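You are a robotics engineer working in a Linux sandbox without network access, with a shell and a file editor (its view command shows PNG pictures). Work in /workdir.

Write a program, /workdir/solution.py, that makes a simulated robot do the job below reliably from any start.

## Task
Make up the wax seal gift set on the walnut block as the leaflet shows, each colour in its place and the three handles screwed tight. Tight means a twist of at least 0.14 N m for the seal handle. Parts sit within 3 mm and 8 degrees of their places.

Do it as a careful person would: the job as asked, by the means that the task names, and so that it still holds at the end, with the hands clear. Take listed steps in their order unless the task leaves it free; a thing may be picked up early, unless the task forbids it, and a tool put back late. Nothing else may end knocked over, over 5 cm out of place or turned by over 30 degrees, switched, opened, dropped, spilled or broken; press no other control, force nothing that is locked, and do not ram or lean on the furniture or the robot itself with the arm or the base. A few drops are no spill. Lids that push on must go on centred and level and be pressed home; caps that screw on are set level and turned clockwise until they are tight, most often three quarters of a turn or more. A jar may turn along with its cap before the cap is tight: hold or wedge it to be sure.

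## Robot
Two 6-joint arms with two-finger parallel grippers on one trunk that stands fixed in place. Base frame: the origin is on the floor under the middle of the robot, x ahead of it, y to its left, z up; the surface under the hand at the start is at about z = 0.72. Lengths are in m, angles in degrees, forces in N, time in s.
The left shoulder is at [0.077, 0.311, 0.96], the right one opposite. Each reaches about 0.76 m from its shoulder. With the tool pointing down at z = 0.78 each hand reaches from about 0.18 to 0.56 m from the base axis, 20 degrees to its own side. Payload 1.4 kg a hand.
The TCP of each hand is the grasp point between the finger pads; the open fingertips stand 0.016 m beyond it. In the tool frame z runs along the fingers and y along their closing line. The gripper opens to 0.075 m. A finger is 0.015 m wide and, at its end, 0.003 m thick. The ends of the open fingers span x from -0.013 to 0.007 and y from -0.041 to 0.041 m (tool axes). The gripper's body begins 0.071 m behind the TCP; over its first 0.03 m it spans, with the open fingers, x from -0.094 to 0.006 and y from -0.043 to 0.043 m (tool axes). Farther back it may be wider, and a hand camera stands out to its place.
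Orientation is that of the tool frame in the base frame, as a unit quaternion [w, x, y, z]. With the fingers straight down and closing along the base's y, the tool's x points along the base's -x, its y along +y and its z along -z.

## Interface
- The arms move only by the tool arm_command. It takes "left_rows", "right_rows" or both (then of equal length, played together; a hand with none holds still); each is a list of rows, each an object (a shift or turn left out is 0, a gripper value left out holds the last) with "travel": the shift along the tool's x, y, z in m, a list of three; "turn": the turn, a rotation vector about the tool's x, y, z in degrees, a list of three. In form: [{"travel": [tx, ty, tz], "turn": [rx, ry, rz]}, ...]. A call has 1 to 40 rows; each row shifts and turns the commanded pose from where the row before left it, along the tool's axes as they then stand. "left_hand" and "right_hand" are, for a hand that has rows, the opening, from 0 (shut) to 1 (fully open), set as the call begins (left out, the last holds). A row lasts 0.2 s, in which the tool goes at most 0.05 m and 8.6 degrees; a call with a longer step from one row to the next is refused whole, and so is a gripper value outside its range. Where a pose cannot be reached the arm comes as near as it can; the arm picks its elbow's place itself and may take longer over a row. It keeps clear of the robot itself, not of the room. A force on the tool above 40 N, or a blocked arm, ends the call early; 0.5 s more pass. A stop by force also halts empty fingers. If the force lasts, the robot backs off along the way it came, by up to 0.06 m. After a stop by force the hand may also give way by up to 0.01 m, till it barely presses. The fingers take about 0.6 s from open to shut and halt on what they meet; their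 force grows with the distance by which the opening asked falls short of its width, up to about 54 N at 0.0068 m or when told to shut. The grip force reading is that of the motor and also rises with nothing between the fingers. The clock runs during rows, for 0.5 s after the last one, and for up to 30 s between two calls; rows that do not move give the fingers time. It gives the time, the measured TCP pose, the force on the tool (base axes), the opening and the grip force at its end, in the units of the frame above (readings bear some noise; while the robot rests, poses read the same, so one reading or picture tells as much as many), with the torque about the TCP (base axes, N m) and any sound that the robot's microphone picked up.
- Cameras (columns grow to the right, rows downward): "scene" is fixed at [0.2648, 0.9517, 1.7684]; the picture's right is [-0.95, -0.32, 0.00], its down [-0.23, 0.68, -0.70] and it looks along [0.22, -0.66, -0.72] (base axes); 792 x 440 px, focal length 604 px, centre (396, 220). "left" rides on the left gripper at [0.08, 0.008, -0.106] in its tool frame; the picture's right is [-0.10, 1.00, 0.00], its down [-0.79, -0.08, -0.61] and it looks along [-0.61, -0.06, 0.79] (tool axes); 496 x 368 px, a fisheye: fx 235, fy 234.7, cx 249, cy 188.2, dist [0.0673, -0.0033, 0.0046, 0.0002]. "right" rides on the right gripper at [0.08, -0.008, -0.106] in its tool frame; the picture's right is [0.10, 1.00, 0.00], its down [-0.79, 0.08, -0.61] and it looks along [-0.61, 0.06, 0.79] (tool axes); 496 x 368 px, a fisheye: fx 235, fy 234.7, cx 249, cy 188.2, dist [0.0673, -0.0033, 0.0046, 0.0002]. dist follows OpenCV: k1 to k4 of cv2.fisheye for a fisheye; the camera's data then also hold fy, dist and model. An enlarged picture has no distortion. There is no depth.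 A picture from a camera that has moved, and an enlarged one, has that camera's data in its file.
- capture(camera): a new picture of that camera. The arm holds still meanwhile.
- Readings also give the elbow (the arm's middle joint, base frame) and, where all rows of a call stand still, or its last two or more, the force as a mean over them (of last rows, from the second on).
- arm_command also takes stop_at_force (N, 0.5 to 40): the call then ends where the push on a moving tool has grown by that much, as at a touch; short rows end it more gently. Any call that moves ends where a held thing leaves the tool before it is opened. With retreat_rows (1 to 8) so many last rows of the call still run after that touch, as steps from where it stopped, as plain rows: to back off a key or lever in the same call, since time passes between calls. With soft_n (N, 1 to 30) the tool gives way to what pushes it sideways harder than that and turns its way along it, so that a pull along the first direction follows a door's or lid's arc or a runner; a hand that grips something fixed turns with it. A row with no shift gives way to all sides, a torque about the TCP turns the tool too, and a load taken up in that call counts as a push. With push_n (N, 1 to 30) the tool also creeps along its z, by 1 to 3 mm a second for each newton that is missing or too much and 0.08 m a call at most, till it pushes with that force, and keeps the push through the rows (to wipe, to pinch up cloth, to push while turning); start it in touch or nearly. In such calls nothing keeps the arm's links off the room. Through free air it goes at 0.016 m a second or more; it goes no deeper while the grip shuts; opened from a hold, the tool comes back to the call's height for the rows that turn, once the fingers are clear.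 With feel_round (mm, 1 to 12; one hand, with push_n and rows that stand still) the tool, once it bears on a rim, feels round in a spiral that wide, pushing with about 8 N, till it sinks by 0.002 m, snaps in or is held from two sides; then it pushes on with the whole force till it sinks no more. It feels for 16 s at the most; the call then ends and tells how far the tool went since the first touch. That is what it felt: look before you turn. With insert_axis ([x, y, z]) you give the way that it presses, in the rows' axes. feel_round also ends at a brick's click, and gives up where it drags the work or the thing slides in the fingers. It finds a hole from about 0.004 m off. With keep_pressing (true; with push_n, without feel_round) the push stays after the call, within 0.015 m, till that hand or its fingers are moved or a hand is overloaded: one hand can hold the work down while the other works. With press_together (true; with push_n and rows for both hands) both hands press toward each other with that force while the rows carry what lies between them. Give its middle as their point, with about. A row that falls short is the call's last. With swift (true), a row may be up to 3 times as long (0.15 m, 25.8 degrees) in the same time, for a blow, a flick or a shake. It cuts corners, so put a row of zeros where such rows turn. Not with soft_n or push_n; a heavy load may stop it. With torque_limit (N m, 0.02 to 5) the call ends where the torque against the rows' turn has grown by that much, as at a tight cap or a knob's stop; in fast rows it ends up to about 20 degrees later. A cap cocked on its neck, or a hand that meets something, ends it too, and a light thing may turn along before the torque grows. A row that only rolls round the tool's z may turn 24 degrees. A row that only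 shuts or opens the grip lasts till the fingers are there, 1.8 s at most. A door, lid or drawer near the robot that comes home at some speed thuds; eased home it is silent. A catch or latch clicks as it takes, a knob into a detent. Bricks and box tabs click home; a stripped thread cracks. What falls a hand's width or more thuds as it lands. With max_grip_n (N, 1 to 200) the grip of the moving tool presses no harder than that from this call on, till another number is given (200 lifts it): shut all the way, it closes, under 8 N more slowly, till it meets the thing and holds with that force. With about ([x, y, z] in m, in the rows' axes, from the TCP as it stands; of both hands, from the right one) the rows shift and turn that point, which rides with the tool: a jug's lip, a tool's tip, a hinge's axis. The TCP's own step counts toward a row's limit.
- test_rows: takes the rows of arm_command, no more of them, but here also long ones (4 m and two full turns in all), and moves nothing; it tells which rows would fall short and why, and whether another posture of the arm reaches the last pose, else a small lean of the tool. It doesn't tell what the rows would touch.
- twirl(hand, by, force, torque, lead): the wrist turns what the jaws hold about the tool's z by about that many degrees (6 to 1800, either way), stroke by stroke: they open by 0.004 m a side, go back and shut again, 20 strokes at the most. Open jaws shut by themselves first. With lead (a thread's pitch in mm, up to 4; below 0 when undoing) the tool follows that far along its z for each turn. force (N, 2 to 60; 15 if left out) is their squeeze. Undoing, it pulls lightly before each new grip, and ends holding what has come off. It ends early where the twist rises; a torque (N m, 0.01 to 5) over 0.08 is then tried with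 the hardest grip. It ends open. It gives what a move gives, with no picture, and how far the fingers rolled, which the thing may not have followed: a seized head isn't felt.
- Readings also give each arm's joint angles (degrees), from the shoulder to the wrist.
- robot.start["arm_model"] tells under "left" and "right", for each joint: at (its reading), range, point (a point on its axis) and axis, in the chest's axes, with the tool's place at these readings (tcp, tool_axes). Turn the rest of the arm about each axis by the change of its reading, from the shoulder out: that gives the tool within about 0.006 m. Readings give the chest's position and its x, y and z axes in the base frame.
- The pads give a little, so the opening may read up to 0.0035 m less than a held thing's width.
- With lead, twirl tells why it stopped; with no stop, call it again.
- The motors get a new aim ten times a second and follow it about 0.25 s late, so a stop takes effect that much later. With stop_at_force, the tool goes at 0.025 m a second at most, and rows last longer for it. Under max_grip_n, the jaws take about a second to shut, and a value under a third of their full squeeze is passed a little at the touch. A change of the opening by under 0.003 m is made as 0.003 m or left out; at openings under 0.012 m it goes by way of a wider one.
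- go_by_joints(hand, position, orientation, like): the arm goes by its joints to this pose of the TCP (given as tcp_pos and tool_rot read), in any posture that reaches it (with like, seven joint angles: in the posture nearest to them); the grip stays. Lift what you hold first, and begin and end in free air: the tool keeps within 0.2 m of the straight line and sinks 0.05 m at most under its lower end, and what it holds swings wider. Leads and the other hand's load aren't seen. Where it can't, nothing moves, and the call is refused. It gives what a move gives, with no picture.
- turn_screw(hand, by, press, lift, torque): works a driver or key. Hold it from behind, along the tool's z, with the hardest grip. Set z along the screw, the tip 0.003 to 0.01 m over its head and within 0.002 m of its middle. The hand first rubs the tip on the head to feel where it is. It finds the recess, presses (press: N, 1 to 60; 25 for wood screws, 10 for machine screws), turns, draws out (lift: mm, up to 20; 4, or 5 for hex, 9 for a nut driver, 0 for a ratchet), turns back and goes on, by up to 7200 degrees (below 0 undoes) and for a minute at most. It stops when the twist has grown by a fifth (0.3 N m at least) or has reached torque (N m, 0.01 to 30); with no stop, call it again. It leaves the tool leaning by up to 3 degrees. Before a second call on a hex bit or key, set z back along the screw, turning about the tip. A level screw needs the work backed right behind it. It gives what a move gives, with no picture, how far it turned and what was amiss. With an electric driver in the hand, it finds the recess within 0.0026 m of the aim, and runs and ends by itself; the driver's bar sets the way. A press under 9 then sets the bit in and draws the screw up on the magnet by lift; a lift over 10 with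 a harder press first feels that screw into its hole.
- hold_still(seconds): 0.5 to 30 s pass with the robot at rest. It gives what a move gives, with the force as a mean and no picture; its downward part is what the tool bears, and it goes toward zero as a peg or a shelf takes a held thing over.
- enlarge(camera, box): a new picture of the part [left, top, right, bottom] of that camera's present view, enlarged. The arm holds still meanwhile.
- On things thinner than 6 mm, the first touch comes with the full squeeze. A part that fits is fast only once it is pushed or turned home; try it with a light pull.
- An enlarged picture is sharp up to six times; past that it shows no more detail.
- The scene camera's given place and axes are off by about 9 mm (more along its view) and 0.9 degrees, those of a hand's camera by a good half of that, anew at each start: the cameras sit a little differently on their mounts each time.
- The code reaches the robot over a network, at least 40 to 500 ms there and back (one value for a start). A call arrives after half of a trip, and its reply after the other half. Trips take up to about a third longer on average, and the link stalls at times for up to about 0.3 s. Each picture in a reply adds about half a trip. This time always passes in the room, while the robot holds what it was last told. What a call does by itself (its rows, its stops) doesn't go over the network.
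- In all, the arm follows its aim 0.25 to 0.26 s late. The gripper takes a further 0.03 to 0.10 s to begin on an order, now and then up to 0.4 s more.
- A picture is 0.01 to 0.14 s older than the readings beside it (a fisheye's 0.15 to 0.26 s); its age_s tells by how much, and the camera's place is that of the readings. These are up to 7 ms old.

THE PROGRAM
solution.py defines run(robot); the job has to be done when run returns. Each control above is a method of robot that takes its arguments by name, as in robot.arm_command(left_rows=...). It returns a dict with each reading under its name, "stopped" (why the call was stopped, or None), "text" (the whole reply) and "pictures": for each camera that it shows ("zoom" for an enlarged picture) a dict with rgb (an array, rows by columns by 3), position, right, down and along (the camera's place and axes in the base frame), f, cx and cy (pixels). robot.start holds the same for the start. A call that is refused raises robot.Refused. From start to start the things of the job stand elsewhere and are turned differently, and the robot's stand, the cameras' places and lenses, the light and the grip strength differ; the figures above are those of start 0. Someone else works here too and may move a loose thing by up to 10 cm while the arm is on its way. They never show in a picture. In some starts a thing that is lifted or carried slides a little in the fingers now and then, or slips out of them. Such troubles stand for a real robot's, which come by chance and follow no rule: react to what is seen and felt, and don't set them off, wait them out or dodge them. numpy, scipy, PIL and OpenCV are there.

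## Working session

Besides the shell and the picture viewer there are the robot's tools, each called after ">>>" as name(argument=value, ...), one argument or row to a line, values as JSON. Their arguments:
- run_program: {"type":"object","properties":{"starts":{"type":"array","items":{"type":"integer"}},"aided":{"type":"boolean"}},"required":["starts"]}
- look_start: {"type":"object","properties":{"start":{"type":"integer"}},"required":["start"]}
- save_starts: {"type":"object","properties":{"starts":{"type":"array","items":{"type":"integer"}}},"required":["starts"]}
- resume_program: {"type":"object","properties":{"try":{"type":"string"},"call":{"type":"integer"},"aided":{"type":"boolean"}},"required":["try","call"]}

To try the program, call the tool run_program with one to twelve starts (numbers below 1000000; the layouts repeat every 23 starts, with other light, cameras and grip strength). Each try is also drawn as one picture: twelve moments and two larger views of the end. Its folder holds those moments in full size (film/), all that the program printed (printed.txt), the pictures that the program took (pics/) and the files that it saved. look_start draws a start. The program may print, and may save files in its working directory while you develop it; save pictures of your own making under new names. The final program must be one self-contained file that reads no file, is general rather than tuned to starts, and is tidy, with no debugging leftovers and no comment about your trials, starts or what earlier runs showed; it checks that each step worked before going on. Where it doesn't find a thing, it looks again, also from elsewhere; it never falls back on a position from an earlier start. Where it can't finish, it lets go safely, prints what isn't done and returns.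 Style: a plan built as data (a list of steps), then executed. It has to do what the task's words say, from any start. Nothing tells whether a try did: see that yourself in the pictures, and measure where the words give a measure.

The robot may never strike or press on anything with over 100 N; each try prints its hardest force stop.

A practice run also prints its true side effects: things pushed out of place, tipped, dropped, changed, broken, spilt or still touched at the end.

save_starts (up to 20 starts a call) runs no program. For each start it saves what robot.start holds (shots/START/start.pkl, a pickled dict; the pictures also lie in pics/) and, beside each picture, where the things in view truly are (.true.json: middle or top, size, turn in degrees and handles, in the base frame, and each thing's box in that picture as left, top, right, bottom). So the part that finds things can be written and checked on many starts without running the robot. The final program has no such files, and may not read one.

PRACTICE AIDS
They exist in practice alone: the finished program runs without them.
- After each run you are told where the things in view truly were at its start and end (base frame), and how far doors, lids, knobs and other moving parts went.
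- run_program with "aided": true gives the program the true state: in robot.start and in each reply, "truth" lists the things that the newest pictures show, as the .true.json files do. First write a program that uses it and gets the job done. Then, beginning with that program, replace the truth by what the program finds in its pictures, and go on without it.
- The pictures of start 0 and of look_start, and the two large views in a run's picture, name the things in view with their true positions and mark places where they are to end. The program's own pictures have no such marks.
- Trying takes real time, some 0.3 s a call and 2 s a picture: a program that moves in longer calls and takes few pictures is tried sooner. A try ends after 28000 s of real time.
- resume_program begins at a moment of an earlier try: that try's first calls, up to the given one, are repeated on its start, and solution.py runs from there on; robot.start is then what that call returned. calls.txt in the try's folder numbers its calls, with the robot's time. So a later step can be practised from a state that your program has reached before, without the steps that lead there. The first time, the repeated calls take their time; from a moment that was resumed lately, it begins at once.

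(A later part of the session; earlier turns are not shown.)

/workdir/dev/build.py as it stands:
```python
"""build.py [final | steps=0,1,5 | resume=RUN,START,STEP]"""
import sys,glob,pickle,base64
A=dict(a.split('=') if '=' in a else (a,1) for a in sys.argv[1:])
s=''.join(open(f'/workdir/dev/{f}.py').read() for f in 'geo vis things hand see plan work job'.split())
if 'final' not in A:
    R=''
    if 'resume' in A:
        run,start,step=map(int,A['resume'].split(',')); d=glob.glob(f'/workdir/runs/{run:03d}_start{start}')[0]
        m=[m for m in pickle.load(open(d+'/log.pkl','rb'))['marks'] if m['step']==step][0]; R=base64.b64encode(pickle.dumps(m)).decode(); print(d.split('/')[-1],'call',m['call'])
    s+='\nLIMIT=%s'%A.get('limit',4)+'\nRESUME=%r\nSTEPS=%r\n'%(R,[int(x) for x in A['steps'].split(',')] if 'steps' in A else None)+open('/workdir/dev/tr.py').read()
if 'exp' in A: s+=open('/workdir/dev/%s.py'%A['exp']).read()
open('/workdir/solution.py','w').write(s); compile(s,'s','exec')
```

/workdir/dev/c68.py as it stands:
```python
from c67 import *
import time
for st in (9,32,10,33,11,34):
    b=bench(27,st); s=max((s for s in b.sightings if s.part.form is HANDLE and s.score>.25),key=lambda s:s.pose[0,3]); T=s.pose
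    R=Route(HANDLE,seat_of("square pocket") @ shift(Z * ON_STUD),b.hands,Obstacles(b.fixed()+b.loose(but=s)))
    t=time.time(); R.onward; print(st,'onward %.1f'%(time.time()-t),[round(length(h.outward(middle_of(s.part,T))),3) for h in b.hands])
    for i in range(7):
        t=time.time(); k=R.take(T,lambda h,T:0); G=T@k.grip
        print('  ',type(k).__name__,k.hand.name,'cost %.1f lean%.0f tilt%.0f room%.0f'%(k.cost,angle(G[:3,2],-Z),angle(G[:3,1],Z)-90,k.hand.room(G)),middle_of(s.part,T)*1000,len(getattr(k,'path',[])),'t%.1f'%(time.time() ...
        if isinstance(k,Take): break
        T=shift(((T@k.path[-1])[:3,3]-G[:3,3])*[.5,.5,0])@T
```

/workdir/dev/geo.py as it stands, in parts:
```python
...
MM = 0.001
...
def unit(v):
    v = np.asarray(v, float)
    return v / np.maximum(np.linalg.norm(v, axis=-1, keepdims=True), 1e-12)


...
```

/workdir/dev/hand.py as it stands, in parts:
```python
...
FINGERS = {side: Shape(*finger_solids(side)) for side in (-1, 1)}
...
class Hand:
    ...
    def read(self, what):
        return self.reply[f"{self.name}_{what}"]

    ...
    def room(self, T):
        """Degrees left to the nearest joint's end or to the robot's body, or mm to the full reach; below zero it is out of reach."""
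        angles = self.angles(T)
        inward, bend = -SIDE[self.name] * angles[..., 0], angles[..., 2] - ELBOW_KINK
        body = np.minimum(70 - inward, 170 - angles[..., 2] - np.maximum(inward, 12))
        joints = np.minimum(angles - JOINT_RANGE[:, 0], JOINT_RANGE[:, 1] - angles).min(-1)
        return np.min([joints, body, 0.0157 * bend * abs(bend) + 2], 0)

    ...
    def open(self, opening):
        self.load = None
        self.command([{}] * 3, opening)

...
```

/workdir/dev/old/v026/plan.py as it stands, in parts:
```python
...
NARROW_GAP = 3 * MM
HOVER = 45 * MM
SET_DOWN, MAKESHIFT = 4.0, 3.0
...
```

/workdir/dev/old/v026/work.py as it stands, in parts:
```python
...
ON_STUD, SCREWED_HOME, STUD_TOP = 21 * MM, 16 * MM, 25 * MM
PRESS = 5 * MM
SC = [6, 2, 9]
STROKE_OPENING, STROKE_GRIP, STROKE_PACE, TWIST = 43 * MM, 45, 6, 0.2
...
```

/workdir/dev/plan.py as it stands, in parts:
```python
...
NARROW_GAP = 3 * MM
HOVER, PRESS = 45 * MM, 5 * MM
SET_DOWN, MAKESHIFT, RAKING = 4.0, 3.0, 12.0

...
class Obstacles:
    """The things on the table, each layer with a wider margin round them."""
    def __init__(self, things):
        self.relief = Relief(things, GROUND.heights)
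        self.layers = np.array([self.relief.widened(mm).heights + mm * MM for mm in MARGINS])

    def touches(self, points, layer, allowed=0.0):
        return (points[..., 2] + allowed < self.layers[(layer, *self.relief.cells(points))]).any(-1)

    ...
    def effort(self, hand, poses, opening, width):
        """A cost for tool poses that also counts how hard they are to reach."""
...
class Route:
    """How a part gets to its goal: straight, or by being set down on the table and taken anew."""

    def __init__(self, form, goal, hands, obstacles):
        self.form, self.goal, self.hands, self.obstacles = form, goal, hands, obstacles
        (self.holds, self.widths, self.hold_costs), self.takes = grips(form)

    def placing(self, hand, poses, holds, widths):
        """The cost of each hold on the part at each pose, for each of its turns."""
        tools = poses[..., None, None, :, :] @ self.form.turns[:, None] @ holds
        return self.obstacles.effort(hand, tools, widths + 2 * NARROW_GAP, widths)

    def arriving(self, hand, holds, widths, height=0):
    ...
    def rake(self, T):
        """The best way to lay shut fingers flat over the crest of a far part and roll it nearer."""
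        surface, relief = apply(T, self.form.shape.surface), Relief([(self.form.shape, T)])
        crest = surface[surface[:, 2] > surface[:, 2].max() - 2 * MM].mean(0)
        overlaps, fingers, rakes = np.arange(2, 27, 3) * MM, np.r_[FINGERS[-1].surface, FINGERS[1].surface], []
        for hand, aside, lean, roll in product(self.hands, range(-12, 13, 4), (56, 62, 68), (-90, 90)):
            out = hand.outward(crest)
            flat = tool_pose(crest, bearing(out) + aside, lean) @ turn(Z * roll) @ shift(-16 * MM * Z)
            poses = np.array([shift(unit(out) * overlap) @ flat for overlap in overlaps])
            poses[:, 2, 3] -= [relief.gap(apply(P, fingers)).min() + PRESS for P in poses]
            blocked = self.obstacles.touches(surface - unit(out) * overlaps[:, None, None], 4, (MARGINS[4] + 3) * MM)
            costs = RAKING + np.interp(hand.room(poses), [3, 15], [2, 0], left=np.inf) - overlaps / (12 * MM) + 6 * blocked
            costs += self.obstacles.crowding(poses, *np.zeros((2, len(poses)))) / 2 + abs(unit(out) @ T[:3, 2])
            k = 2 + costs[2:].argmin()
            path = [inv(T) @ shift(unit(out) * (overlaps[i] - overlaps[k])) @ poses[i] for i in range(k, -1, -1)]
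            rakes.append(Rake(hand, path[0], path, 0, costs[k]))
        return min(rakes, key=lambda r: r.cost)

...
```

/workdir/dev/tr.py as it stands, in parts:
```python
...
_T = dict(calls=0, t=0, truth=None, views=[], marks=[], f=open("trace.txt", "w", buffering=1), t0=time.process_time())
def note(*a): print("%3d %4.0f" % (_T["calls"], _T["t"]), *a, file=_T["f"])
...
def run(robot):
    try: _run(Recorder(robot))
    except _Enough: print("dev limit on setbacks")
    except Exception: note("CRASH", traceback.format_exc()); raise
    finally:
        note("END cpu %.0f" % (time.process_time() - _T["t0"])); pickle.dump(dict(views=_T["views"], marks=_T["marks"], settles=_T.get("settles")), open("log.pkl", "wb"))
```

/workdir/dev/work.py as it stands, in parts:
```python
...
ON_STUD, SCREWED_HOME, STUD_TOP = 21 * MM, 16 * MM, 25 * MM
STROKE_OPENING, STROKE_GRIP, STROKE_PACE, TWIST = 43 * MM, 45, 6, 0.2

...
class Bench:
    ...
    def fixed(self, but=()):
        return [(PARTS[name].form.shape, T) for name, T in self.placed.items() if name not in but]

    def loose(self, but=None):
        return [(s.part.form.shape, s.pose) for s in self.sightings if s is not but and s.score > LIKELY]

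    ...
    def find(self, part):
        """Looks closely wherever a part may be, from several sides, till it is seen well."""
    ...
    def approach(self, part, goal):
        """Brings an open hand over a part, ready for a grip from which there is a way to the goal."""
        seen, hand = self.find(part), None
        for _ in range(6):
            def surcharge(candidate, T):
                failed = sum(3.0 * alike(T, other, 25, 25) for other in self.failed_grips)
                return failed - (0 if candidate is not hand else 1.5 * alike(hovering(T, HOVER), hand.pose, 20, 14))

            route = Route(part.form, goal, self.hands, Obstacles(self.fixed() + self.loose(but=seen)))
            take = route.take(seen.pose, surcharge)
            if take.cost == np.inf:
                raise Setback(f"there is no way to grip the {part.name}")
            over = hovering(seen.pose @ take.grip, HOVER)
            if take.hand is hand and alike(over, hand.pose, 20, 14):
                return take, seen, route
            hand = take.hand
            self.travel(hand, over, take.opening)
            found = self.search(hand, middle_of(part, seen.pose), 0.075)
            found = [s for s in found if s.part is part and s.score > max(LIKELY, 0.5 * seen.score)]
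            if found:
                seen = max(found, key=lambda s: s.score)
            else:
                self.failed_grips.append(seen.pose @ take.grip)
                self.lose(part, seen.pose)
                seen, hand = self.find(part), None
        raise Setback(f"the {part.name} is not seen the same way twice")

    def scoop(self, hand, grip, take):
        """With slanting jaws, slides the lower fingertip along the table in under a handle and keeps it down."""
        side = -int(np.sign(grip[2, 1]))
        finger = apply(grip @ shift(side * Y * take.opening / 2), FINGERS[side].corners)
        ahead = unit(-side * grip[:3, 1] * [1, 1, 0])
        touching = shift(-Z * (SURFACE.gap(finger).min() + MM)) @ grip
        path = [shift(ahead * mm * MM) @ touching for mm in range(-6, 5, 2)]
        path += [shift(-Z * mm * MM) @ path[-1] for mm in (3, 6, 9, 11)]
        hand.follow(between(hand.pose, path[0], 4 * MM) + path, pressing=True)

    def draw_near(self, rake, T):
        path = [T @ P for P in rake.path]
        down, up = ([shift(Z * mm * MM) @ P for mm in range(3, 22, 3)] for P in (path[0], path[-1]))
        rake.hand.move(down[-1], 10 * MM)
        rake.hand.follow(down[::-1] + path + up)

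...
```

```bash
cd /workdir/dev; python3 - <<'E'
p=open('plan.py').read()
p=p.replace('''        tools = poses[..., None, None, :, :] @ self.form.turns[:, None] @ holds
        return self.obstacles.effort(hand, tools, widths + 2 * NARROW_GAP, widths)
''','''        tools = self.form.turns[:, None] @ holds
        costs = [self.obstacles.effort(hand, T @ tools, widths + 2 * NARROW_GAP, widths) for T in poses.reshape(-1, 4, 4)]
        return np.reshape(costs, poses.shape[:-2] + tools.shape[:2])
''')
p=p.replace("np.arange(2, 27, 3) * MM, np.r_[FINGERS","np.arange(-4, 27, 3) * MM, np.r_[FINGERS")
p=p.replace("(56, 62, 68), (-90, 90))","(56, 62, 68, 72), (-90, 90))")
p=p.replace("fingers)).min() + PRESS for P in poses]","fingers)).min() + 8 * MM for P in poses]")
p=p.replace("np.interp(hand.room(poses), [3, 15], [2, 0], left=np.inf) - overlaps / (12 * MM)","np.interp(hand.room(poses), [2.5, 15], [1.5, 0], left=np.inf) - overlaps / (6 * MM)")
p=p.replace("RAKING = 4.0, 3.0, 12.0","RAKING = 4.0, 3.0, 14.0")
p=p.replace("self.obstacles.touches(surface - unit(out) * overlaps[:, None, None]","self.obstacles.touches(surface - unit(out) * (overlaps - overlaps[0])[:, None, None]")
p=p.replace("HOVER, PRESS = 45 * MM, 5 * MM","HOVER = 45 * MM")
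open('plan.py','w').write(p)
w=open('work.py').read()
w=w.replace("STROKE_OPENING, STROKE_GRIP","PRESS = 5 * MM\nSTROKE_OPENING, STROKE_GRIP",1)
w=w.replace('''        seen, hand = self.find(part), None
        for _ in range(6):
''','''        seen, hand, route = self.find(part), None, Route(part.form, goal, self.hands)
        for _ in range(6):
''').replace('''            route = Route(part.form, goal, self.hands, Obstacles(self.fixed() + self.loose(but=seen)))
''','''            route.obstacles = Obstacles(self.fixed() + self.loose(but=seen))
''')
w=w.replace("for mm in (3, 6, 9, 11)]","for mm in (2, 4, 6, 7)]").replace("for mm in range(3, 22, 3)] for P","for mm in range(3, 25, 3)] for P")
open('work.py','w').write(w)
p=open('plan.py').read()
p=p.replace("def __init__(self, form, goal, hands, obstacles):","def __init__(self, form, goal, hands, obstacles=None):")
open('plan.py','w').write(p)
r=open('tr.py').read()
r=r.replace('''note("END cpu %.0f" % (time.process_time() - _T["t0"]))''','''note("END cpu %.0f rss %d" % (time.process_time() - _T["t0"], __import__("resource").getrusage(0).ru_maxrss / 1024))''')
open('tr.py','w').write(r)
E
OMP_NUM_THREADS=1 /usr/bin/time -v python3 c68.py 2>&1 | grep -E "Rake|Take|onward|Maximum"; python3 build.py limit=4 exp=x1
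```

```text
(no output)
```

```bash
cd /workdir/dev; echo "import resource; print(resource.getrusage(0).ru_maxrss/1024)" >> c68.py; OMP_NUM_THREADS=1 python3 c68.py 2>&1 | tail -40
```

```text
9 onward 7.4 [np.float64(0.766), np.float64(0.754)]
   Rake left cost 14.7 lean72 tilt72 room5 [223.22 -77.82 -14.72] 6 t0.2
   Rake left cost 12.3 lean68 tilt68 room4 [209.7  -71.32 -14.72] 11 t0.2
   Rake left cost 10.5 lean56 tilt56 room15 [182.66 -58.33 -14.72] 11 t0.2
   Take left cost 8.5 lean48 tilt-36 room27 [155.62 -45.33 -14.72] 0 t0.2
32 onward 7.1 [np.float64(0.766), np.float64(0.752)]
   Rake left cost 14.5 lean72 tilt72 room7 [222.88 -78.   -14.54] 6 t0.2
   Rake left cost 12.2 lean68 tilt68 room5 [209.38 -71.47 -14.54] 11 t0.2
   Rake left cost 10.5 lean56 tilt56 room16 [182.38 -58.4  -14.54] 11 t0.2
   Take left cost 8.5 lean48 tilt-36 room28 [155.37 -45.33 -14.54] 0 t0.2
10 onward 6.3 [np.float64(0.726), np.float64(0.727)]
   Rake left cost 10.6 lean68 tilt68 room15 [ 200.33 -157.37  -15.36] 11 t0.2
   Rake left cost 11.1 lean56 tilt56 room22 [ 173.19 -144.58  -15.36] 9 t0.2
   Take left cost 8.7 lean39 tilt-36 room19 [ 151.48 -134.36  -15.36] 0 t0.3
33 onward 6.1 [np.float64(0.725), np.float64(0.726)]
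   Rake left cost 10.6 lean68 tilt68 room16 [ 200.32 -157.25  -15.3 ] 11 t0.2
   Rake left cost 11.5 lean56 tilt56 room22 [ 173.2  -144.41  -15.3 ] 8 t0.2
   Take left cost 9.4 lean42 tilt42 room26 [ 154.22 -135.43  -15.3 ] 0 t0.2
11 onward 8.4 [np.float64(0.782), np.float64(0.705)]
   Rake right cost 12.8 lean56 tilt-56 room19 [ 165.61 -225.67  -14.75] 6 t0.2
   Take right cost 10.1 lean54 tilt41 room25 [ 151.33 -230.27  -14.75] 0 t0.2
34 onward 8.3 [np.float64(0.783), np.float64(0.704)]
   Rake right cost 12.8 lean56 tilt-56 room20 [ 165.76 -225.86  -14.86] 6 t0.2
   Take right cost 10.0 lean54 tilt41 room26 [ 151.49 -230.49  -14.86] 0 t0.2
197.48828125
```

>>> run_program(
  starts=[9,32,55,78,10,33,34,57],
  aided=true,
)

```text
start 9: the program ran to its end; ended at 387 s after 153 calls; force stops 0; side effects: none; picture: runs/029_start9/film.png
truly, at the start (base frame, m): square seal die middle [0.613, -0.263, 0.741], turned 133.0 degrees; hexagonal seal die middle [0.428, -0.148, 0.741], turned -24.0 degrees; triangular seal die middle [0.371, 0.122, 0.732], turned 66.0 degrees; sealing wax stick middle [0.53, 0.33, 0.736], turned -92.0 degrees; sealing wax stick middle [0.382, 0.199, 0.734], turned 32.0 degrees; sealing wax stick middle [0.375, 0.401, 0.726], turned 40.0 degrees; sealing wax stick middle [0.467, 0.392, 0.736], turned 145.0 degrees; tea light middle [0.56, 0.375, 0.737], turned -84.0 degrees; seal handle middle [0.503, -0.245, 0.743], turned -175.0 degrees; seal handle middle [0.488, -0.156, 0.741], turned -23.0 degrees; seal handle middle [0.737, -0.053, 0.732], turned 7.0 degrees; walnut gift block middle [0.515, 0.025, 0.738], turned -90.0 degrees; seal set kit board middle [0.515, 0.025, 0.732], turned -90.0 degrees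; folded blue t-shirt middle [0.29, -0.747, 0.751], turned -89.0 degrees; round stamp middle [0.46, -0.67, 0.736], turned -90.0 degrees; folded blue t-shirt middle [0.294, -0.754, 0.73], turned -91.0 degrees
truly, at the end (base frame, m): square seal die middle [0.613, -0.263, 0.741], turned 133.0 degrees; hexagonal seal die middle [0.428, -0.148, 0.741], turned -24.0 degrees; triangular seal die middle [0.371, 0.122, 0.732], turned 66.0 degrees; sealing wax stick middle [0.53, 0.33, 0.736], turned -92.0 degrees; sealing wax stick middle [0.382, 0.199, 0.734], turned 32.0 degrees; sealing wax stick middle [0.375, 0.401, 0.726], turned 40.0 degrees; sealing wax stick middle [0.467, 0.392, 0.736], turned 145.0 degrees; tea light middle [0.56, 0.375, 0.737], turned -84.0 degrees; seal handle middle [0.503, -0.245, 0.743], turned -178.0 degrees; seal handle middle [0.488, -0.156, 0.741], turned -23.0 degrees; seal handle middle [0.279, 0.137, 0.732], turned -26.0 degrees; folded blue t-shirt middle [0.29, -0.747, 0.751], turned -89.0 degrees; round stamp middle [0.46, -0.67, 0.736], turned -90.0 degrees; folded blue t-shirt middle [0.294, -0.754, 0.73], turned -91.0 degrees
Setback on the way to the handles within easy reach: there is no way to grip the yellow handle

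start 32: the program ran to its end; ended at 318 s after 136 calls; force stops 0; side effects: none; picture: runs/029_start32/film.png
truly, at the start (base frame, m): square seal die middle [0.613, -0.263, 0.741], turned 133.0 degrees; hexagonal seal die middle [0.428, -0.148, 0.741], turned -24.0 degrees; triangular seal die middle [0.371, 0.122, 0.732], turned 66.0 degrees; sealing wax stick middle [0.53, 0.33, 0.736], turned -92.0 degrees; sealing wax stick middle [0.382, 0.199, 0.734], turned 32.0 degrees; sealing wax stick middle [0.375, 0.401, 0.726], turned 40.0 degrees; sealing wax stick middle [0.467, 0.392, 0.736], turned 145.0 degrees; tea light middle [0.56, 0.375, 0.737], turned -84.0 degrees; seal handle middle [0.503, -0.245, 0.743], turned -175.0 degrees; seal handle middle [0.488, -0.156, 0.741], turned -23.0 degrees; seal handle middle [0.737, -0.053, 0.732], turned 7.0 degrees; round stamp middle [0.46, -0.67, 0.736], turned -90.0 degrees; folded blue t-shirt middle [0.29, -0.747, 0.751], turned -89.0 degrees; walnut gift block middle [0.515, 0.025, 0.738], turned -90.0 degrees; folded blue t-shirt middle [0.294, -0.754, 0.73], turned -91.0 degrees; seal set kit board middle [0.515, 0.025, 0.732], turned -90.0 degrees
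truly, at the end (base frame, m): square seal die middle [0.613, -0.263, 0.741], turned 133.0 degrees; hexagonal seal die middle [0.428, -0.148, 0.741], turned -24.0 degrees; triangular seal die middle [0.371, 0.122, 0.732], turned 66.0 degrees; sealing wax stick middle [0.53, 0.33, 0.736], turned -92.0 degrees; sealing wax stick middle [0.382, 0.199, 0.734], turned 32.0 degrees; sealing wax stick middle [0.375, 0.401, 0.726], turned 40.0 degrees; sealing wax stick middle [0.467, 0.392, 0.736], turned 145.0 degrees; tea light middle [0.56, 0.375, 0.737], turned -84.0 degrees; seal handle middle [0.503, -0.245, 0.743], turned -180.0 degrees; seal handle middle [0.488, -0.156, 0.741], turned -23.0 degrees; seal handle middle [0.278, 0.138, 0.732], turned -177.0 degrees; folded blue t-shirt middle [0.29, -0.747, 0.751], turned -89.0 degrees; round stamp middle [0.46, -0.67, 0.736], turned -90.0 degrees; folded blue t-shirt middle [0.294, -0.754, 0.73], turned -91.0 degrees

start 55: the program ran to its end; ended at 412 s after 159 calls; force stops 0; side effects: none; picture: runs/029_start55/film.png
truly, at the start (base frame, m): square seal die middle [0.613, -0.263, 0.741], turned 133.0 degrees; hexagonal seal die middle [0.428, -0.148, 0.741], turned -24.0 degrees; triangular seal die middle [0.371, 0.122, 0.732], turned 66.0 degrees; sealing wax stick middle [0.53, 0.33, 0.736], turned -92.0 degrees; sealing wax stick middle [0.382, 0.199, 0.734], turned 32.0 degrees; sealing wax stick middle [0.375, 0.401, 0.726], turned 40.0 degrees; sealing wax stick middle [0.467, 0.392, 0.736], turned 145.0 degrees; tea light middle [0.56, 0.375, 0.737], turned -84.0 degrees; seal handle middle [0.503, -0.245, 0.743], turned -175.0 degrees; seal handle middle [0.488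, -0.156, 0.741], turned -23.0 degrees; seal handle middle [0.737, -0.053, 0.732], turned 7.0 degrees; folded blue t-shirt middle [0.29, -0.747, 0.751], turned -89.0 degrees; walnut gift block middle [0.515, 0.025, 0.738], turned -90.0 degrees; round stamp middle [0.46, -0.67, 0.736], turned -90.0 degrees; folded blue t-shirt middle [0.294, -0.754, 0.73], turned -91.0 degrees; seal set kit board middle [0.515, 0.025, 0.732], turned -90.0 degrees
truly, at the end (base frame, m): square seal die middle [0.613, -0.263, 0.741], turned 133.0 degrees; hexagonal seal die middle [0.428, -0.148, 0.741], turned -24.0 degrees; triangular seal die middle [0.371, 0.122, 0.732], turned 66.0 degrees; sealing wax stick middle [0.53, 0.33, 0.736], turned -92.0 degrees; sealing wax stick middle [0.382, 0.199, 0.734], turned 32.0 degrees; sealing wax stick middle [0.375, 0.401, 0.726], turned 40.0 degrees; sealing wax stick middle [0.467, 0.392, 0.736], turned 145.0 degrees; tea light middle [0.56, 0.375, 0.737], turned -84.0 degrees; seal handle middle [0.503, -0.242, 0.743], turned 100.0 degrees; seal handle middle [0.488, -0.156, 0.741], turned -23.0 degrees; seal handle middle [0.282, 0.14, 0.732], turned -179.0 degrees; folded blue t-shirt middle [0.29, -0.747, 0.751], turned -89.0 degrees; round stamp middle [0.46, -0.67, 0.736], turned -90.0 degrees; folded blue t-shirt middle [0.294, -0.754, 0.73], turned -91.0 degrees

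start 78: the program ran to its end; ended at 358 s after 137 calls; force stops 0; side effects: none; picture: runs/029_start78/film.png
truly, at the start (base frame, m): square seal die middle [0.613, -0.263, 0.741], turned 133.0 degrees; hexagonal seal die middle [0.428, -0.148, 0.741], turned -24.0 degrees; triangular seal die middle [0.371, 0.122, 0.732], turned 66.0 degrees; sealing wax stick middle [0.53, 0.33, 0.736], turned -92.0 degrees; sealing wax stick middle [0.382, 0.199, 0.734], turned 32.0 degrees; sealing wax stick middle [0.375, 0.401, 0.726], turned 40.0 degrees; sealing wax stick middle [0.467, 0.392, 0.736], turned 145.0 degrees; tea light middle [0.56, 0.375, 0.737], turned -84.0 degrees; seal handle middle [0.503, -0.245, 0.743], turned -175.0 degrees; seal handle middle [0.488, -0.156, 0.741], turned -23.0 degrees; seal handle middle [0.737, -0.053, 0.732], turned 7.0 degrees; walnut gift block middle [0.515, 0.025, 0.738], turned -90.0 degrees; seal set kit board middle [0.515, 0.025, 0.732], turned -90.0 degrees; folded blue t-shirt middle [0.29, -0.747, 0.751], turned -89.0 degrees; round stamp middle [0.46, -0.67, 0.736], turned -90.0 degrees; folded blue t-shirt middle [0.294, -0.754, 0.73], turned -91.0 degrees
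truly, at the end (base frame, m): square seal die middle [0.613, -0.263, 0.741], turned 133.0 degrees; hexagonal seal die middle [0.428, -0.148, 0.741], turned -24.0 degrees; triangular seal die middle [0.371, 0.122, 0.732], turned 66.0 degrees; sealing wax stick middle [0.53, 0.33, 0.736], turned -92.0 degrees; sealing wax stick middle [0.382, 0.199, 0.734], turned 32.0 degrees; sealing wax stick middle [0.375, 0.401, 0.726], turned 40.0 degrees; sealing wax stick middle [0.467, 0.392, 0.736], turned 145.0 degrees; tea light middle [0.56, 0.375, 0.737], turned -84.0 degrees; seal handle middle [0.503, -0.245, 0.743], turned -179.0 degrees; seal handle middle [0.488, -0.156, 0.741], turned -23.0 degrees; seal handle middle [0.281, 0.142, 0.732], turned -156.0 degrees; folded blue t-shirt middle [0.29, -0.747, 0.751], turned -89.0 degrees; round stamp middle [0.46, -0.67, 0.736], turned -90.0 degrees; folded blue t-shirt middle [0.294, -0.754, 0.73], turned -91.0 degrees

start 10: the program ran to its end; ended at 256 s after 116 calls; force stops 0; side effects: none; picture: runs/029_start10/film.png
truly, at the start (base frame, m): square seal die middle [0.397, -0.039, 0.741], turned 130.0 degrees; hexagonal seal die middle [0.378, -0.215, 0.732], turned 137.0 degrees; triangular seal die middle [0.447, -0.245, 0.741], turned -139.0 degrees; sealing wax stick middle [0.465, 0.415, 0.736], turned -85.0 degrees; sealing wax stick middle [0.494, 0.328, 0.736], turned -104.0 degrees; sealing wax stick middle [0.381, 0.345, 0.734], turned 67.0 degrees; sealing wax stick middle [0.375, 0.219, 0.734], turned -105.0 degrees; tea light middle [0.507, 0.493, 0.737], turned -117.0 degrees; seal handle middle [0.588, -0.309, 0.732], turned 123.0 degrees; seal handle middle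 [0.714, -0.033, 0.732], turned -99.0 degrees; seal handle middle [0.387, 0.081, 0.736], turned 143.0 degrees; folded blue t-shirt middle [0.29, -0.647, 0.751], turned -89.0 degrees; folded blue t-shirt middle [0.294, -0.654, 0.73], turned -91.0 degrees; round stamp middle [0.46, -0.57, 0.736], turned -90.0 degrees; walnut gift block middle [0.515, 0.125, 0.738], turned -90.0 degrees; seal set kit board middle [0.515, 0.125, 0.732], turned -90.0 degrees
truly, at the end (base frame, m): square seal die middle [0.397, -0.039, 0.741], turned 130.0 degrees; hexagonal seal die middle [0.378, -0.215, 0.732], turned 137.0 degrees; triangular seal die middle [0.447, -0.245, 0.741], turned -139.0 degrees; sealing wax stick middle [0.465, 0.415, 0.736], turned -85.0 degrees; sealing wax stick middle [0.494, 0.328, 0.736], turned -104.0 degrees; sealing wax stick middle [0.381, 0.345, 0.734], turned 67.0 degrees; sealing wax stick middle [0.375, 0.219, 0.734], turned -105.0 degrees; tea light middle [0.507, 0.493, 0.737], turned -117.0 degrees; seal handle middle [0.588, -0.309, 0.732], turned 123.0 degrees; seal handle middle [0.291, 0.142, 0.732], turned -159.0 degrees; seal handle middle [0.387, 0.081, 0.736], turned 143.0 degrees; folded blue t-shirt middle [0.29, -0.647, 0.751], turned -89.0 degrees; folded blue t-shirt middle [0.294, -0.654, 0.73], turned -91.0 degrees; round stamp middle [0.46, -0.57, 0.736], turned -90.0 degrees; walnut gift block middle [0.514, 0.126, 0.738], turned -90.0 degrees

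start 33: the program ran to its end; ended at 266 s after 120 calls; force stops 0; side effects: none; picture: runs/029_start33/film.png
truly, at the start (base frame, m): square seal die middle [0.397, -0.039, 0.741], turned 130.0 degrees; hexagonal seal die middle [0.378, -0.215, 0.732], turned 137.0 degrees; triangular seal die middle [0.447, -0.245, 0.741], turned -139.0 degrees; sealing wax stick middle [0.465, 0.415, 0.736], turned -85.0 degrees; sealing wax stick middle [0.494, 0.328, 0.736], turned -104.0 degrees; sealing wax stick middle [0.381, 0.345, 0.734], turned 67.0 degrees; sealing wax stick middle [0.375, 0.219, 0.734], turned -105.0 degrees; tea light middle [0.507, 0.493, 0.737], turned -117.0 degrees; seal handle middle [0.588, -0.309, 0.732], turned 123.0 degrees; seal handle middle [0.714, -0.033, 0.732], turned -99.0 degrees; seal handle middle [0.387, 0.081, 0.736], turned 143.0 degrees; folded blue t-shirt middle [0.29, -0.647, 0.751], turned -89.0 degrees; round stamp middle [0.46, -0.57, 0.736], turned -90.0 degrees; folded blue t-shirt middle [0.294, -0.654, 0.73], turned -91.0 degrees
truly, at the end (base frame, m): square seal die middle [0.397, -0.039, 0.741], turned 130.0 degrees; hexagonal seal die middle [0.378, -0.215, 0.732], turned 137.0 degrees; triangular seal die middle [0.447, -0.245, 0.741], turned -139.0 degrees; sealing wax stick middle [0.465, 0.415, 0.736], turned -85.0 degrees; sealing wax stick middle [0.494, 0.328, 0.736], turned -104.0 degrees; sealing wax stick middle [0.381, 0.345, 0.734], turned 67.0 degrees; sealing wax stick middle [0.375, 0.219, 0.734], turned -105.0 degrees; tea light middle [0.507, 0.493, 0.737], turned -117.0 degrees; seal handle middle [0.588, -0.309, 0.732], turned 123.0 degrees; seal handle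 middle [0.291, 0.142, 0.732], turned -2.0 degrees; seal handle middle [0.387, 0.081, 0.736], turned 143.0 degrees; folded blue t-shirt middle [0.29, -0.647, 0.751], turned -89.0 degrees; folded blue t-shirt middle [0.294, -0.654, 0.73], turned -91.0 degrees; round stamp middle [0.46, -0.57, 0.736], turned -90.0 degrees; walnut gift block middle [0.514, 0.125, 0.738], turned -90.0 degrees

start 34: the program ran to its end; ended at 174 s after 89 calls; force stops 0; side effects: none; picture: runs/029_start34/film.png
truly, at the start (base frame, m): square seal die middle [0.459, 0.029, 0.741], turned 2.0 degrees; hexagonal seal die middle [0.511, -0.04, 0.741], turned 149.0 degrees; triangular seal die middle [0.431, 0.129, 0.737], turned -119.0 degrees; sealing wax stick middle [0.426, 0.361, 0.726], turned 154.0 degrees; sealing wax stick middle [0.547, 0.32, 0.736], turned 79.0 degrees; sealing wax stick middle [0.559, 0.513, 0.734], turned -1.0 degrees; sealing wax stick middle [0.644, 0.502, 0.735], turned -139.0 degrees; tea light middle [0.504, 0.504, 0.734], turned 125.0 degrees; seal handle middle [0.562, -0.168, 0.741], turned 9.0 degrees; seal handle middle [0.427, -0.268, 0.732], turned -129.0 degrees; seal handle middle [0.73, -0.101, 0.732], turned 48.0 degrees; folded blue t-shirt middle [0.34, -0.647, 0.751], turned -89.0 degrees; round stamp middle [0.51, -0.57, 0.736], turned -90.0 degrees; folded blue t-shirt middle [0.344, -0.654, 0.73], turned -91.0 degrees
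truly, at the end (base frame, m): square seal die middle [0.459, 0.029, 0.741], turned 2.0 degrees; hexagonal seal die middle [0.511, -0.04, 0.741], turned 149.0 degrees; triangular seal die middle [0.431, 0.129, 0.737], turned -119.0 degrees; sealing wax stick middle [0.426, 0.361, 0.726], turned 154.0 degrees; sealing wax stick middle [0.547, 0.32, 0.736], turned 79.0 degrees; sealing wax stick middle [0.559, 0.513, 0.734], turned -1.0 degrees; sealing wax stick middle [0.644, 0.502, 0.735], turned -139.0 degrees; tea light middle [0.504, 0.504, 0.734], turned 125.0 degrees; seal handle middle [0.562, -0.168, 0.741], turned 9.0 degrees; seal handle middle [0.427, -0.268, 0.732], turned -129.0 degrees; seal handle middle [0.295, -0.273, 0.732], turned 171.0 degrees; folded blue t-shirt middle [0.34, -0.647, 0.751], turned -89.0 degrees; folded blue t-shirt middle [0.344, -0.654, 0.73], turned -91.0 degrees; round stamp middle [0.51, -0.57, 0.736], turned -90.0 degrees

start 57: the program ran to its end; ended at 176 s after 92 calls; force stops 0; side effects: none; picture: runs/029_start57/film.png
truly, at the start (base frame, m): square seal die middle [0.459, 0.029, 0.741], turned 2.0 degrees; hexagonal seal die middle [0.511, -0.04, 0.741], turned 149.0 degrees; triangular seal die middle [0.431, 0.129, 0.737], turned -119.0 degrees; sealing wax stick middle [0.426, 0.361, 0.726], turned 154.0 degrees; sealing wax stick middle [0.547, 0.32, 0.736], turned 79.0 degrees; sealing wax stick middle [0.559, 0.513, 0.734], turned -1.0 degrees; sealing wax stick middle [0.644, 0.502, 0.735], turned -139.0 degrees; tea light middle [0.504, 0.504, 0.734], turned 125.0 degrees; seal handle middle [0.562, -0.168, 0.741], turned 9.0 degrees; seal handle middle [0.427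, -0.268, 0.732], turned -129.0 degrees; seal handle middle [0.73, -0.101, 0.732], turned 48.0 degrees; folded blue t-shirt middle [0.34, -0.647, 0.751], turned -89.0 degrees; folded blue t-shirt middle [0.344, -0.654, 0.73], turned -91.0 degrees; round stamp middle [0.51, -0.57, 0.736], turned -90.0 degrees
truly, at the end (base frame, m): square seal die middle [0.459, 0.029, 0.741], turned 2.0 degrees; hexagonal seal die middle [0.511, -0.04, 0.741], turned 149.0 degrees; triangular seal die middle [0.431, 0.129, 0.737], turned -119.0 degrees; sealing wax stick middle [0.426, 0.361, 0.726], turned 154.0 degrees; sealing wax stick middle [0.547, 0.32, 0.736], turned 79.0 degrees; sealing wax stick middle [0.559, 0.513, 0.734], turned -1.0 degrees; sealing wax stick middle [0.644, 0.502, 0.735], turned -139.0 degrees; tea light middle [0.504, 0.504, 0.734], turned 125.0 degrees; seal handle middle [0.562, -0.168, 0.741], turned 9.0 degrees; seal handle middle [0.427, -0.268, 0.732], turned -129.0 degrees; seal handle middle [0.287, -0.271, 0.732], turned 169.0 degrees; folded blue t-shirt middle [0.34, -0.647, 0.751], turned -89.0 degrees; folded blue t-shirt middle [0.344, -0.654, 0.73], turned -91.0 degrees; round stamp middle [0.51, -0.57, 0.736], turned -90.0 degrees
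```

```bash
cd /workdir/runs; for s in 9 32 55 78 10 33 34 57; do echo "== $s"; grep -E "DRAWN|NO|SETB|take|CRASH|RAKE|pressed|shut|END" 029_start$s/trace.txt | awk '/RAKE|take/{r=$0; next} /DRAWN/{print r; next} /shut/{print r} {print}' | cut -c1-130 | head -30; done
```

```text
== 9
 73  155  RAKE left cost 15.7 n4 lean68 room4 at [228.7 -75.  -15. ]
 86  199 SETBACK there is no way to grip the yellow handle
101  245  RAKE left cost 13.9 n8 lean68 room3 at [215.  -77.2 -14.8]
116  299  RAKE left cost 11.5 n11 lean62 room9 at [191.8 -63.8 -14.9]
137  359   pressed [ 4.8 -4.5 10.4] [-1.  -1.4 -0.1] F [-5.9, 1.0, 5.7] M [0.02, 0.1, 0.01] w33.0
131  349  take left MAKESHIFT cost 7.6 w27 open33 lean48 roll-40 skew0 room25
138  361   shut w24.6 g33.9 F [-3.4, 0.6, 3.6]
148  376   pressed [ 0.5 -1.3  1. ] [-0.1 -0.1 -0.1] F [-1.0, 1.0, 2.3] M [0.04, -0.03, -0.02] w24.6
153  386 END cpu 89 rss 297
== 32
 76  155  RAKE left cost 15.2 n5 lean68 room4 at [225.8 -76.1 -15.3]
 93  208  RAKE left cost 13.3 n9 lean68 room3 at [212.7 -74.7 -15.2]
103  246  RAKE left cost 11.1 n11 lean56 room13 at [182.8 -59.1 -15.8]
118  290   pressed [ 0.  -3.1  8.7] [-1.3 -0.  -0.7] F [-6.2, 4.0, 10.0] M [0.06, 0.21, -0.02] w32.9
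114  280  take left MAKESHIFT cost 6.9 w27 open33 lean50 roll-33 skew0 room23
119  291   shut w25.3 g34.5 F [-5.0, 2.2, 4.2]
130  307   pressed [ 0.3 -0.7  1.4] [-0.1 -0.3 -0.2] F [-0.3, 1.2, 4.9] M [0.05, -0.04, -0.06] w25.3
136  318 END cpu 76 rss 307
== 55
 71  157  RAKE left cost 14.9 n6 lean68 room3 at [223.1 -77.1 -15.6]
 89  222  RAKE left cost 12.5 n10 lean68 room6 at [206.9 -72.9 -15.7]
105  274  RAKE left cost 10.7 n11 lean56 room17 at [176.9 -57.1 -15.9]
125  339  RAKE left cost 17.9 n11 lean56 room33 at [132.4 -37.3 -16.4]
139  382   pressed [ 3.3 -1.3  5. ] [-0.3 -0.9 -0. ] F [-3.8, 2.0, 2.4] M [-0.01, 0.02, 0.02] w38.9
135  371  take left MAKESHIFT cost 10.7 w27 open39 lean47 roll-29 skew0 room29
140  384   shut w25.3 g34.8 F [-4.2, 1.7, 0.9]
152  400   pressed [-0.1  0.   2. ] [-0.3  0.2 -0.1] F [-0.9, 0.7, 3.9] M [0.02, -0.04, 0.0] w25.3
159  412 END cpu 99 rss 314
== 78
 77  182  RAKE left cost 15.3 n5 lean68 room3 at [226.2 -75.1 -15.5]
 91  236  RAKE left cost 13.1 n9 lean68 room5 at [211.3 -72.  -15.5]
102  276  RAKE left cost 11.0 n11 lean56 room13 at [182.1 -57.3 -15.9]
119  326   pressed [ 1.6 -1.1  8.4] [-0.4 -0.1 -0.2] F [-3.1, 1.8, 10.8] M [0.12, 0.25, -0.01] w33.0
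114  315  take left MAKESHIFT cost 7.0 w27 open33 lean44 roll-34 skew0 room23
120  328   shut w25.3 g34.9 F [-0.5, 0.2, 4.2]
130  345   pressed [ 0.2 -0.4  2.5] [-0.   0.5  0.1] F [-0.2, 1.2, 6.7] M [0.04, -0.03, -0.06] w25.3
137  358 END cpu 77 rss 295
== 10
 69  140  RAKE left cost 11.4 n11 lean68 room8 at [ 208.4 -159.4  -13.5]
 83  182  RAKE left cost 10.5 n11 lean68 room16 at [ 182.  -152.2  -14.1]
 99  224   pressed [-3.3 -0.4  8.7] [-0.8  1.5 -0.9] F [-10.3, 7.9, 15.0] M [0.38, 0.39, 0.07] w39.0
 94  215  take left MAKESHIFT cost 6.7 w27 open39 lean39 roll38 skew0 room25
100  226   shut w25.5 g36.0 F [-5.3, 1.5, 4.3]
111  246   pressed [ 1.  -0.2  3.4] [-0.1  0.2 -0.2] F [-0.8, -0.4, 7.0] M [-0.04, -0.01, -0.01] w25.5
116  256 END cpu 56 rss 309
== 33
 70  143  RAKE left cost 10.8 n11 lean68 room13 at [ 204.  -159.   -15.4]
 85  191  RAKE left cost 10.6 n10 lean56 room22 at [ 175.5 -151.9  -15.6]
103  234   pressed [ 2.1 -2.6  8.1] [-1.1 -0.4 -0.6] F [-6.8, 3.3, 8.2] M [0.14, 0.13, 0.03] w32.8
 99  226  take left MAKESHIFT cost 8.0 w27 open33 lean43 roll43 skew0 room28
104  236   shut w25.6 g35.3 F [-0.8, 2.1, 2.8]
115  256   pressed [-0.5  1.   4.1] [0.3 0.1 0. ] F [-1.1, -0.6, 6.9] M [0.03, -0.01, -0.05] w25.6
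120  266 END cpu 51 rss 288
== 34
 73  146   pressed [4.6 1.2 7. ] [ 0.6 -1.  -0.5] F [-0.2, 0.2, 3.7] M [-0.01, 0.09, -0.02] w38.6
 68  137  take right MAKESHIFT cost 10.5 w27 open39 lean55 roll42 skew0 room23
 74  148   shut w24.6 g31.7 F [-2.8, -2.0, 1.5]
 84  164   pressed [1.4 4.2 4.9] [ 1.7  0.1 -0.9] F [-0.2, -5.8, 15.7] M [-0.02, 0.01, -0.01] w24.8
 89  174 END cpu 44 rss 263
== 57
 75  148   pressed [3.5 1.9 7.8] [ 0.5 -0.4 -0. ] F [-4.3, -1.3, 10.0] M [-0.02, 0.31, 0.08] w39.0
 71  138  take right MAKESHIFT cost 10.7 w27 open39 lean53 roll37 skew0 room18
 76  150   shut w25.0 g33.0 F [3.0, 1.8, 2.5]
 86  166   pressed [-0.5  3.2  6.1] [ 1.3  0.7 -1. ] F [0.4, -5.1, 15.4] M [-0.1, -0.07, 0.01] w25.3
 92  176 END cpu 42 rss 262
```

```bash
cd /workdir/dev; ls; wc -l geo.py vis.py things.py hand.py see.py plan.py work.py job.py tr.py build.py; cat build.py; cat sm.sh
```

```text
am.py
build.py
c14.py
c15.py
c17.py
c19.py
c20.py
c21.py
c22.py
c23.py
c24.py
c25.py
c26.py
c27.py
c28.py
c28_old.py
c29.py
c30.py
c31.py
c32.py
c33.py
c34.py
c35.py
c36.py
c37.py
c38.py
c39.py
c40.py
c41.py
c42.py
c43.py
c44.py
c45.py
c46.py
c47.py
c48.py
c49.py
c50.py
c51.py
c52.py
c53.py
c54.py
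c55.py
c56.py
c57.py
c58.py
c59.py
c60.py
c61.py
c62.py
c63.py
c64.py
c65.py
c66.py
c67.py
c68.py
dbg.py
e10.py
e11.py
e12.py
e5.py
e7.py
e8.py
err018.pkl
geo.py
hand.py
job.py
lib.py
loceval.py
mk.sh
ml.py
mo.py
mont.py
old
ov.py
plan.py
poses018.pkl
poses018b.pkl
rec.py
see.py
sm.sh
sv.py
things.py
tr.py
vis.py
work.py
x1.py
xl.py
   201 geo.py
   147 vis.py
   199 things.py
   270 hand.py
   242 see.py
   219 plan.py
   489 work.py
    51 job.py
   122 tr.py
    12 build.py
  1952 total
"""build.py [final | steps=0,1,5 | resume=RUN,START,STEP]"""
import sys,glob,pickle,base64
A=dict(a.split('=') if '=' in a else (a,1) for a in sys.argv[1:])
s=''.join(open(f'/workdir/dev/{f}.py').read() for f in 'geo vis things hand see plan work job'.split())
if 'final' not in A:
    R=''
    if 'resume' in A:
        run,start,step=map(int,A['resume'].split(',')); d=glob.glob(f'/workdir/runs/{run:03d}_start{start}')[0]
        m=[m for m in pickle.load(open(d+'/log.pkl','rb'))['marks'] if m['step']==step][0]; R=base64.b64encode(pickle.dumps(m)).decode(); print(d.split('/')[-1],'call',m['call'])
    s+='\nLIMIT=%s'%A.get('limit',4)+'\nRESUME=%r\nSTEPS=%r\n'%(R,[int(x) for x in A['steps'].split(',')] if 'steps' in A else None)+open('/workdir/dev/tr.py').read()
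if 'exp' in A: s+=open('/workdir/dev/%s.py'%A['exp']).read()
open('/workdir/solution.py','w').write(s); compile(s,'s','exec')
#!/bin/bash
# one line per start: steps, | = goal put, S = set down, c = insertion try, X = setback, t = stroke
for d in /workdir/runs/$(printf %03d $1)_start*; do echo -n "${d##*start}> "; awk '/STEP/{if(n!="")printf "%s:%s ", n, c; n=$4; c=""} /put True/{c=c"|"} /put False/{c=c"S"} /corner/{c=c"c"} /SETBACK/{c=c"X"} / stroke /{c=c"T"} /shut w2[4-7].* g[3-9][0-9]\.|shut w2[4-7].* g[4-9]/{k++} /END/{e=$0} END{printf "%s:%s [%s]\n", n, c, e}' $d/trace.txt | sed -E 's/\b[0-9]+: //g'; done
```

```bash
cd /workdir/dev; cat job.py
```

```text
# ---------------------------------------------------------------- the job

Step = namedtuple("Step", "aim action arguments", defaults=[()])

STICKS = {"red stick": "slot 1", "green stick": "slot 2", "blue stick": "slot 3", "purple stick": "slot 4"}
LIGHT = {"tea light": "round pocket"}
DIES = {f"{shape} die": f"{shape} pocket" for shape in ("square", "hexagonal", "triangular")}
SEALS = {"teal handle": "square die", "pink handle": "hexagonal die", "yellow handle": "triangular die"}

PLAN = [
    Step("the block found", Bench.find_block),
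    Step("the table looked over", Bench.survey),
    *[Step(f"the {name} in {slot}", Bench.lay, (name, slot)) for name, slot in STICKS.items()],
    Step("the sticks checked", Bench.check, (*STICKS,)),
    *[Step(f"the {name} in the {pocket}", Bench.lay, (name, pocket)) for name, pocket in {**LIGHT, **DIES}.items()],
    Step("the tea light and the dies checked", Bench.check, (*LIGHT, *DIES)),
    Step("the handles within easy reach", Bench.gather),
    *[Step(f"the {name} tight on the {die}", Bench.screw_on, (name, die)) for name, die in SEALS.items()],
    Step("the whole set checked", Bench.check, (*PARTS,)),
]
TRIES = 8


def attempt(bench, step):
    try:
        step.action(bench, *step.arguments)
        return True
    except Exception as trouble:
        print(f"Setback on the way to {step.aim}: {trouble}")
        with suppress(Exception):
            bench.recover()
        return False


def run(robot):
    """Always does the first step that is still open; a part that comes loose opens its steps again."""
    bench, done, tries = Bench(robot), set(), dict.fromkeys(PLAN, TRIES)
    while step := next((s for s in (PLAN if PLAN[0] in done else PLAN[:1]) if s not in done and tries[s]), None):
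        tries[step] -= 1
        worked = attempt(bench, step)
        done = {s for s in done if bench.upset.isdisjoint(s.arguments)} | ({step} if worked else set())
        bench.upset.clear()
    for hand in bench.hands:
        with suppress(Setback, robot.Refused):
            if hand.anchors:
                bench.park(hand)
    for step in PLAN:
        if step not in done:
            print(f"Not done: {step.aim}")
```

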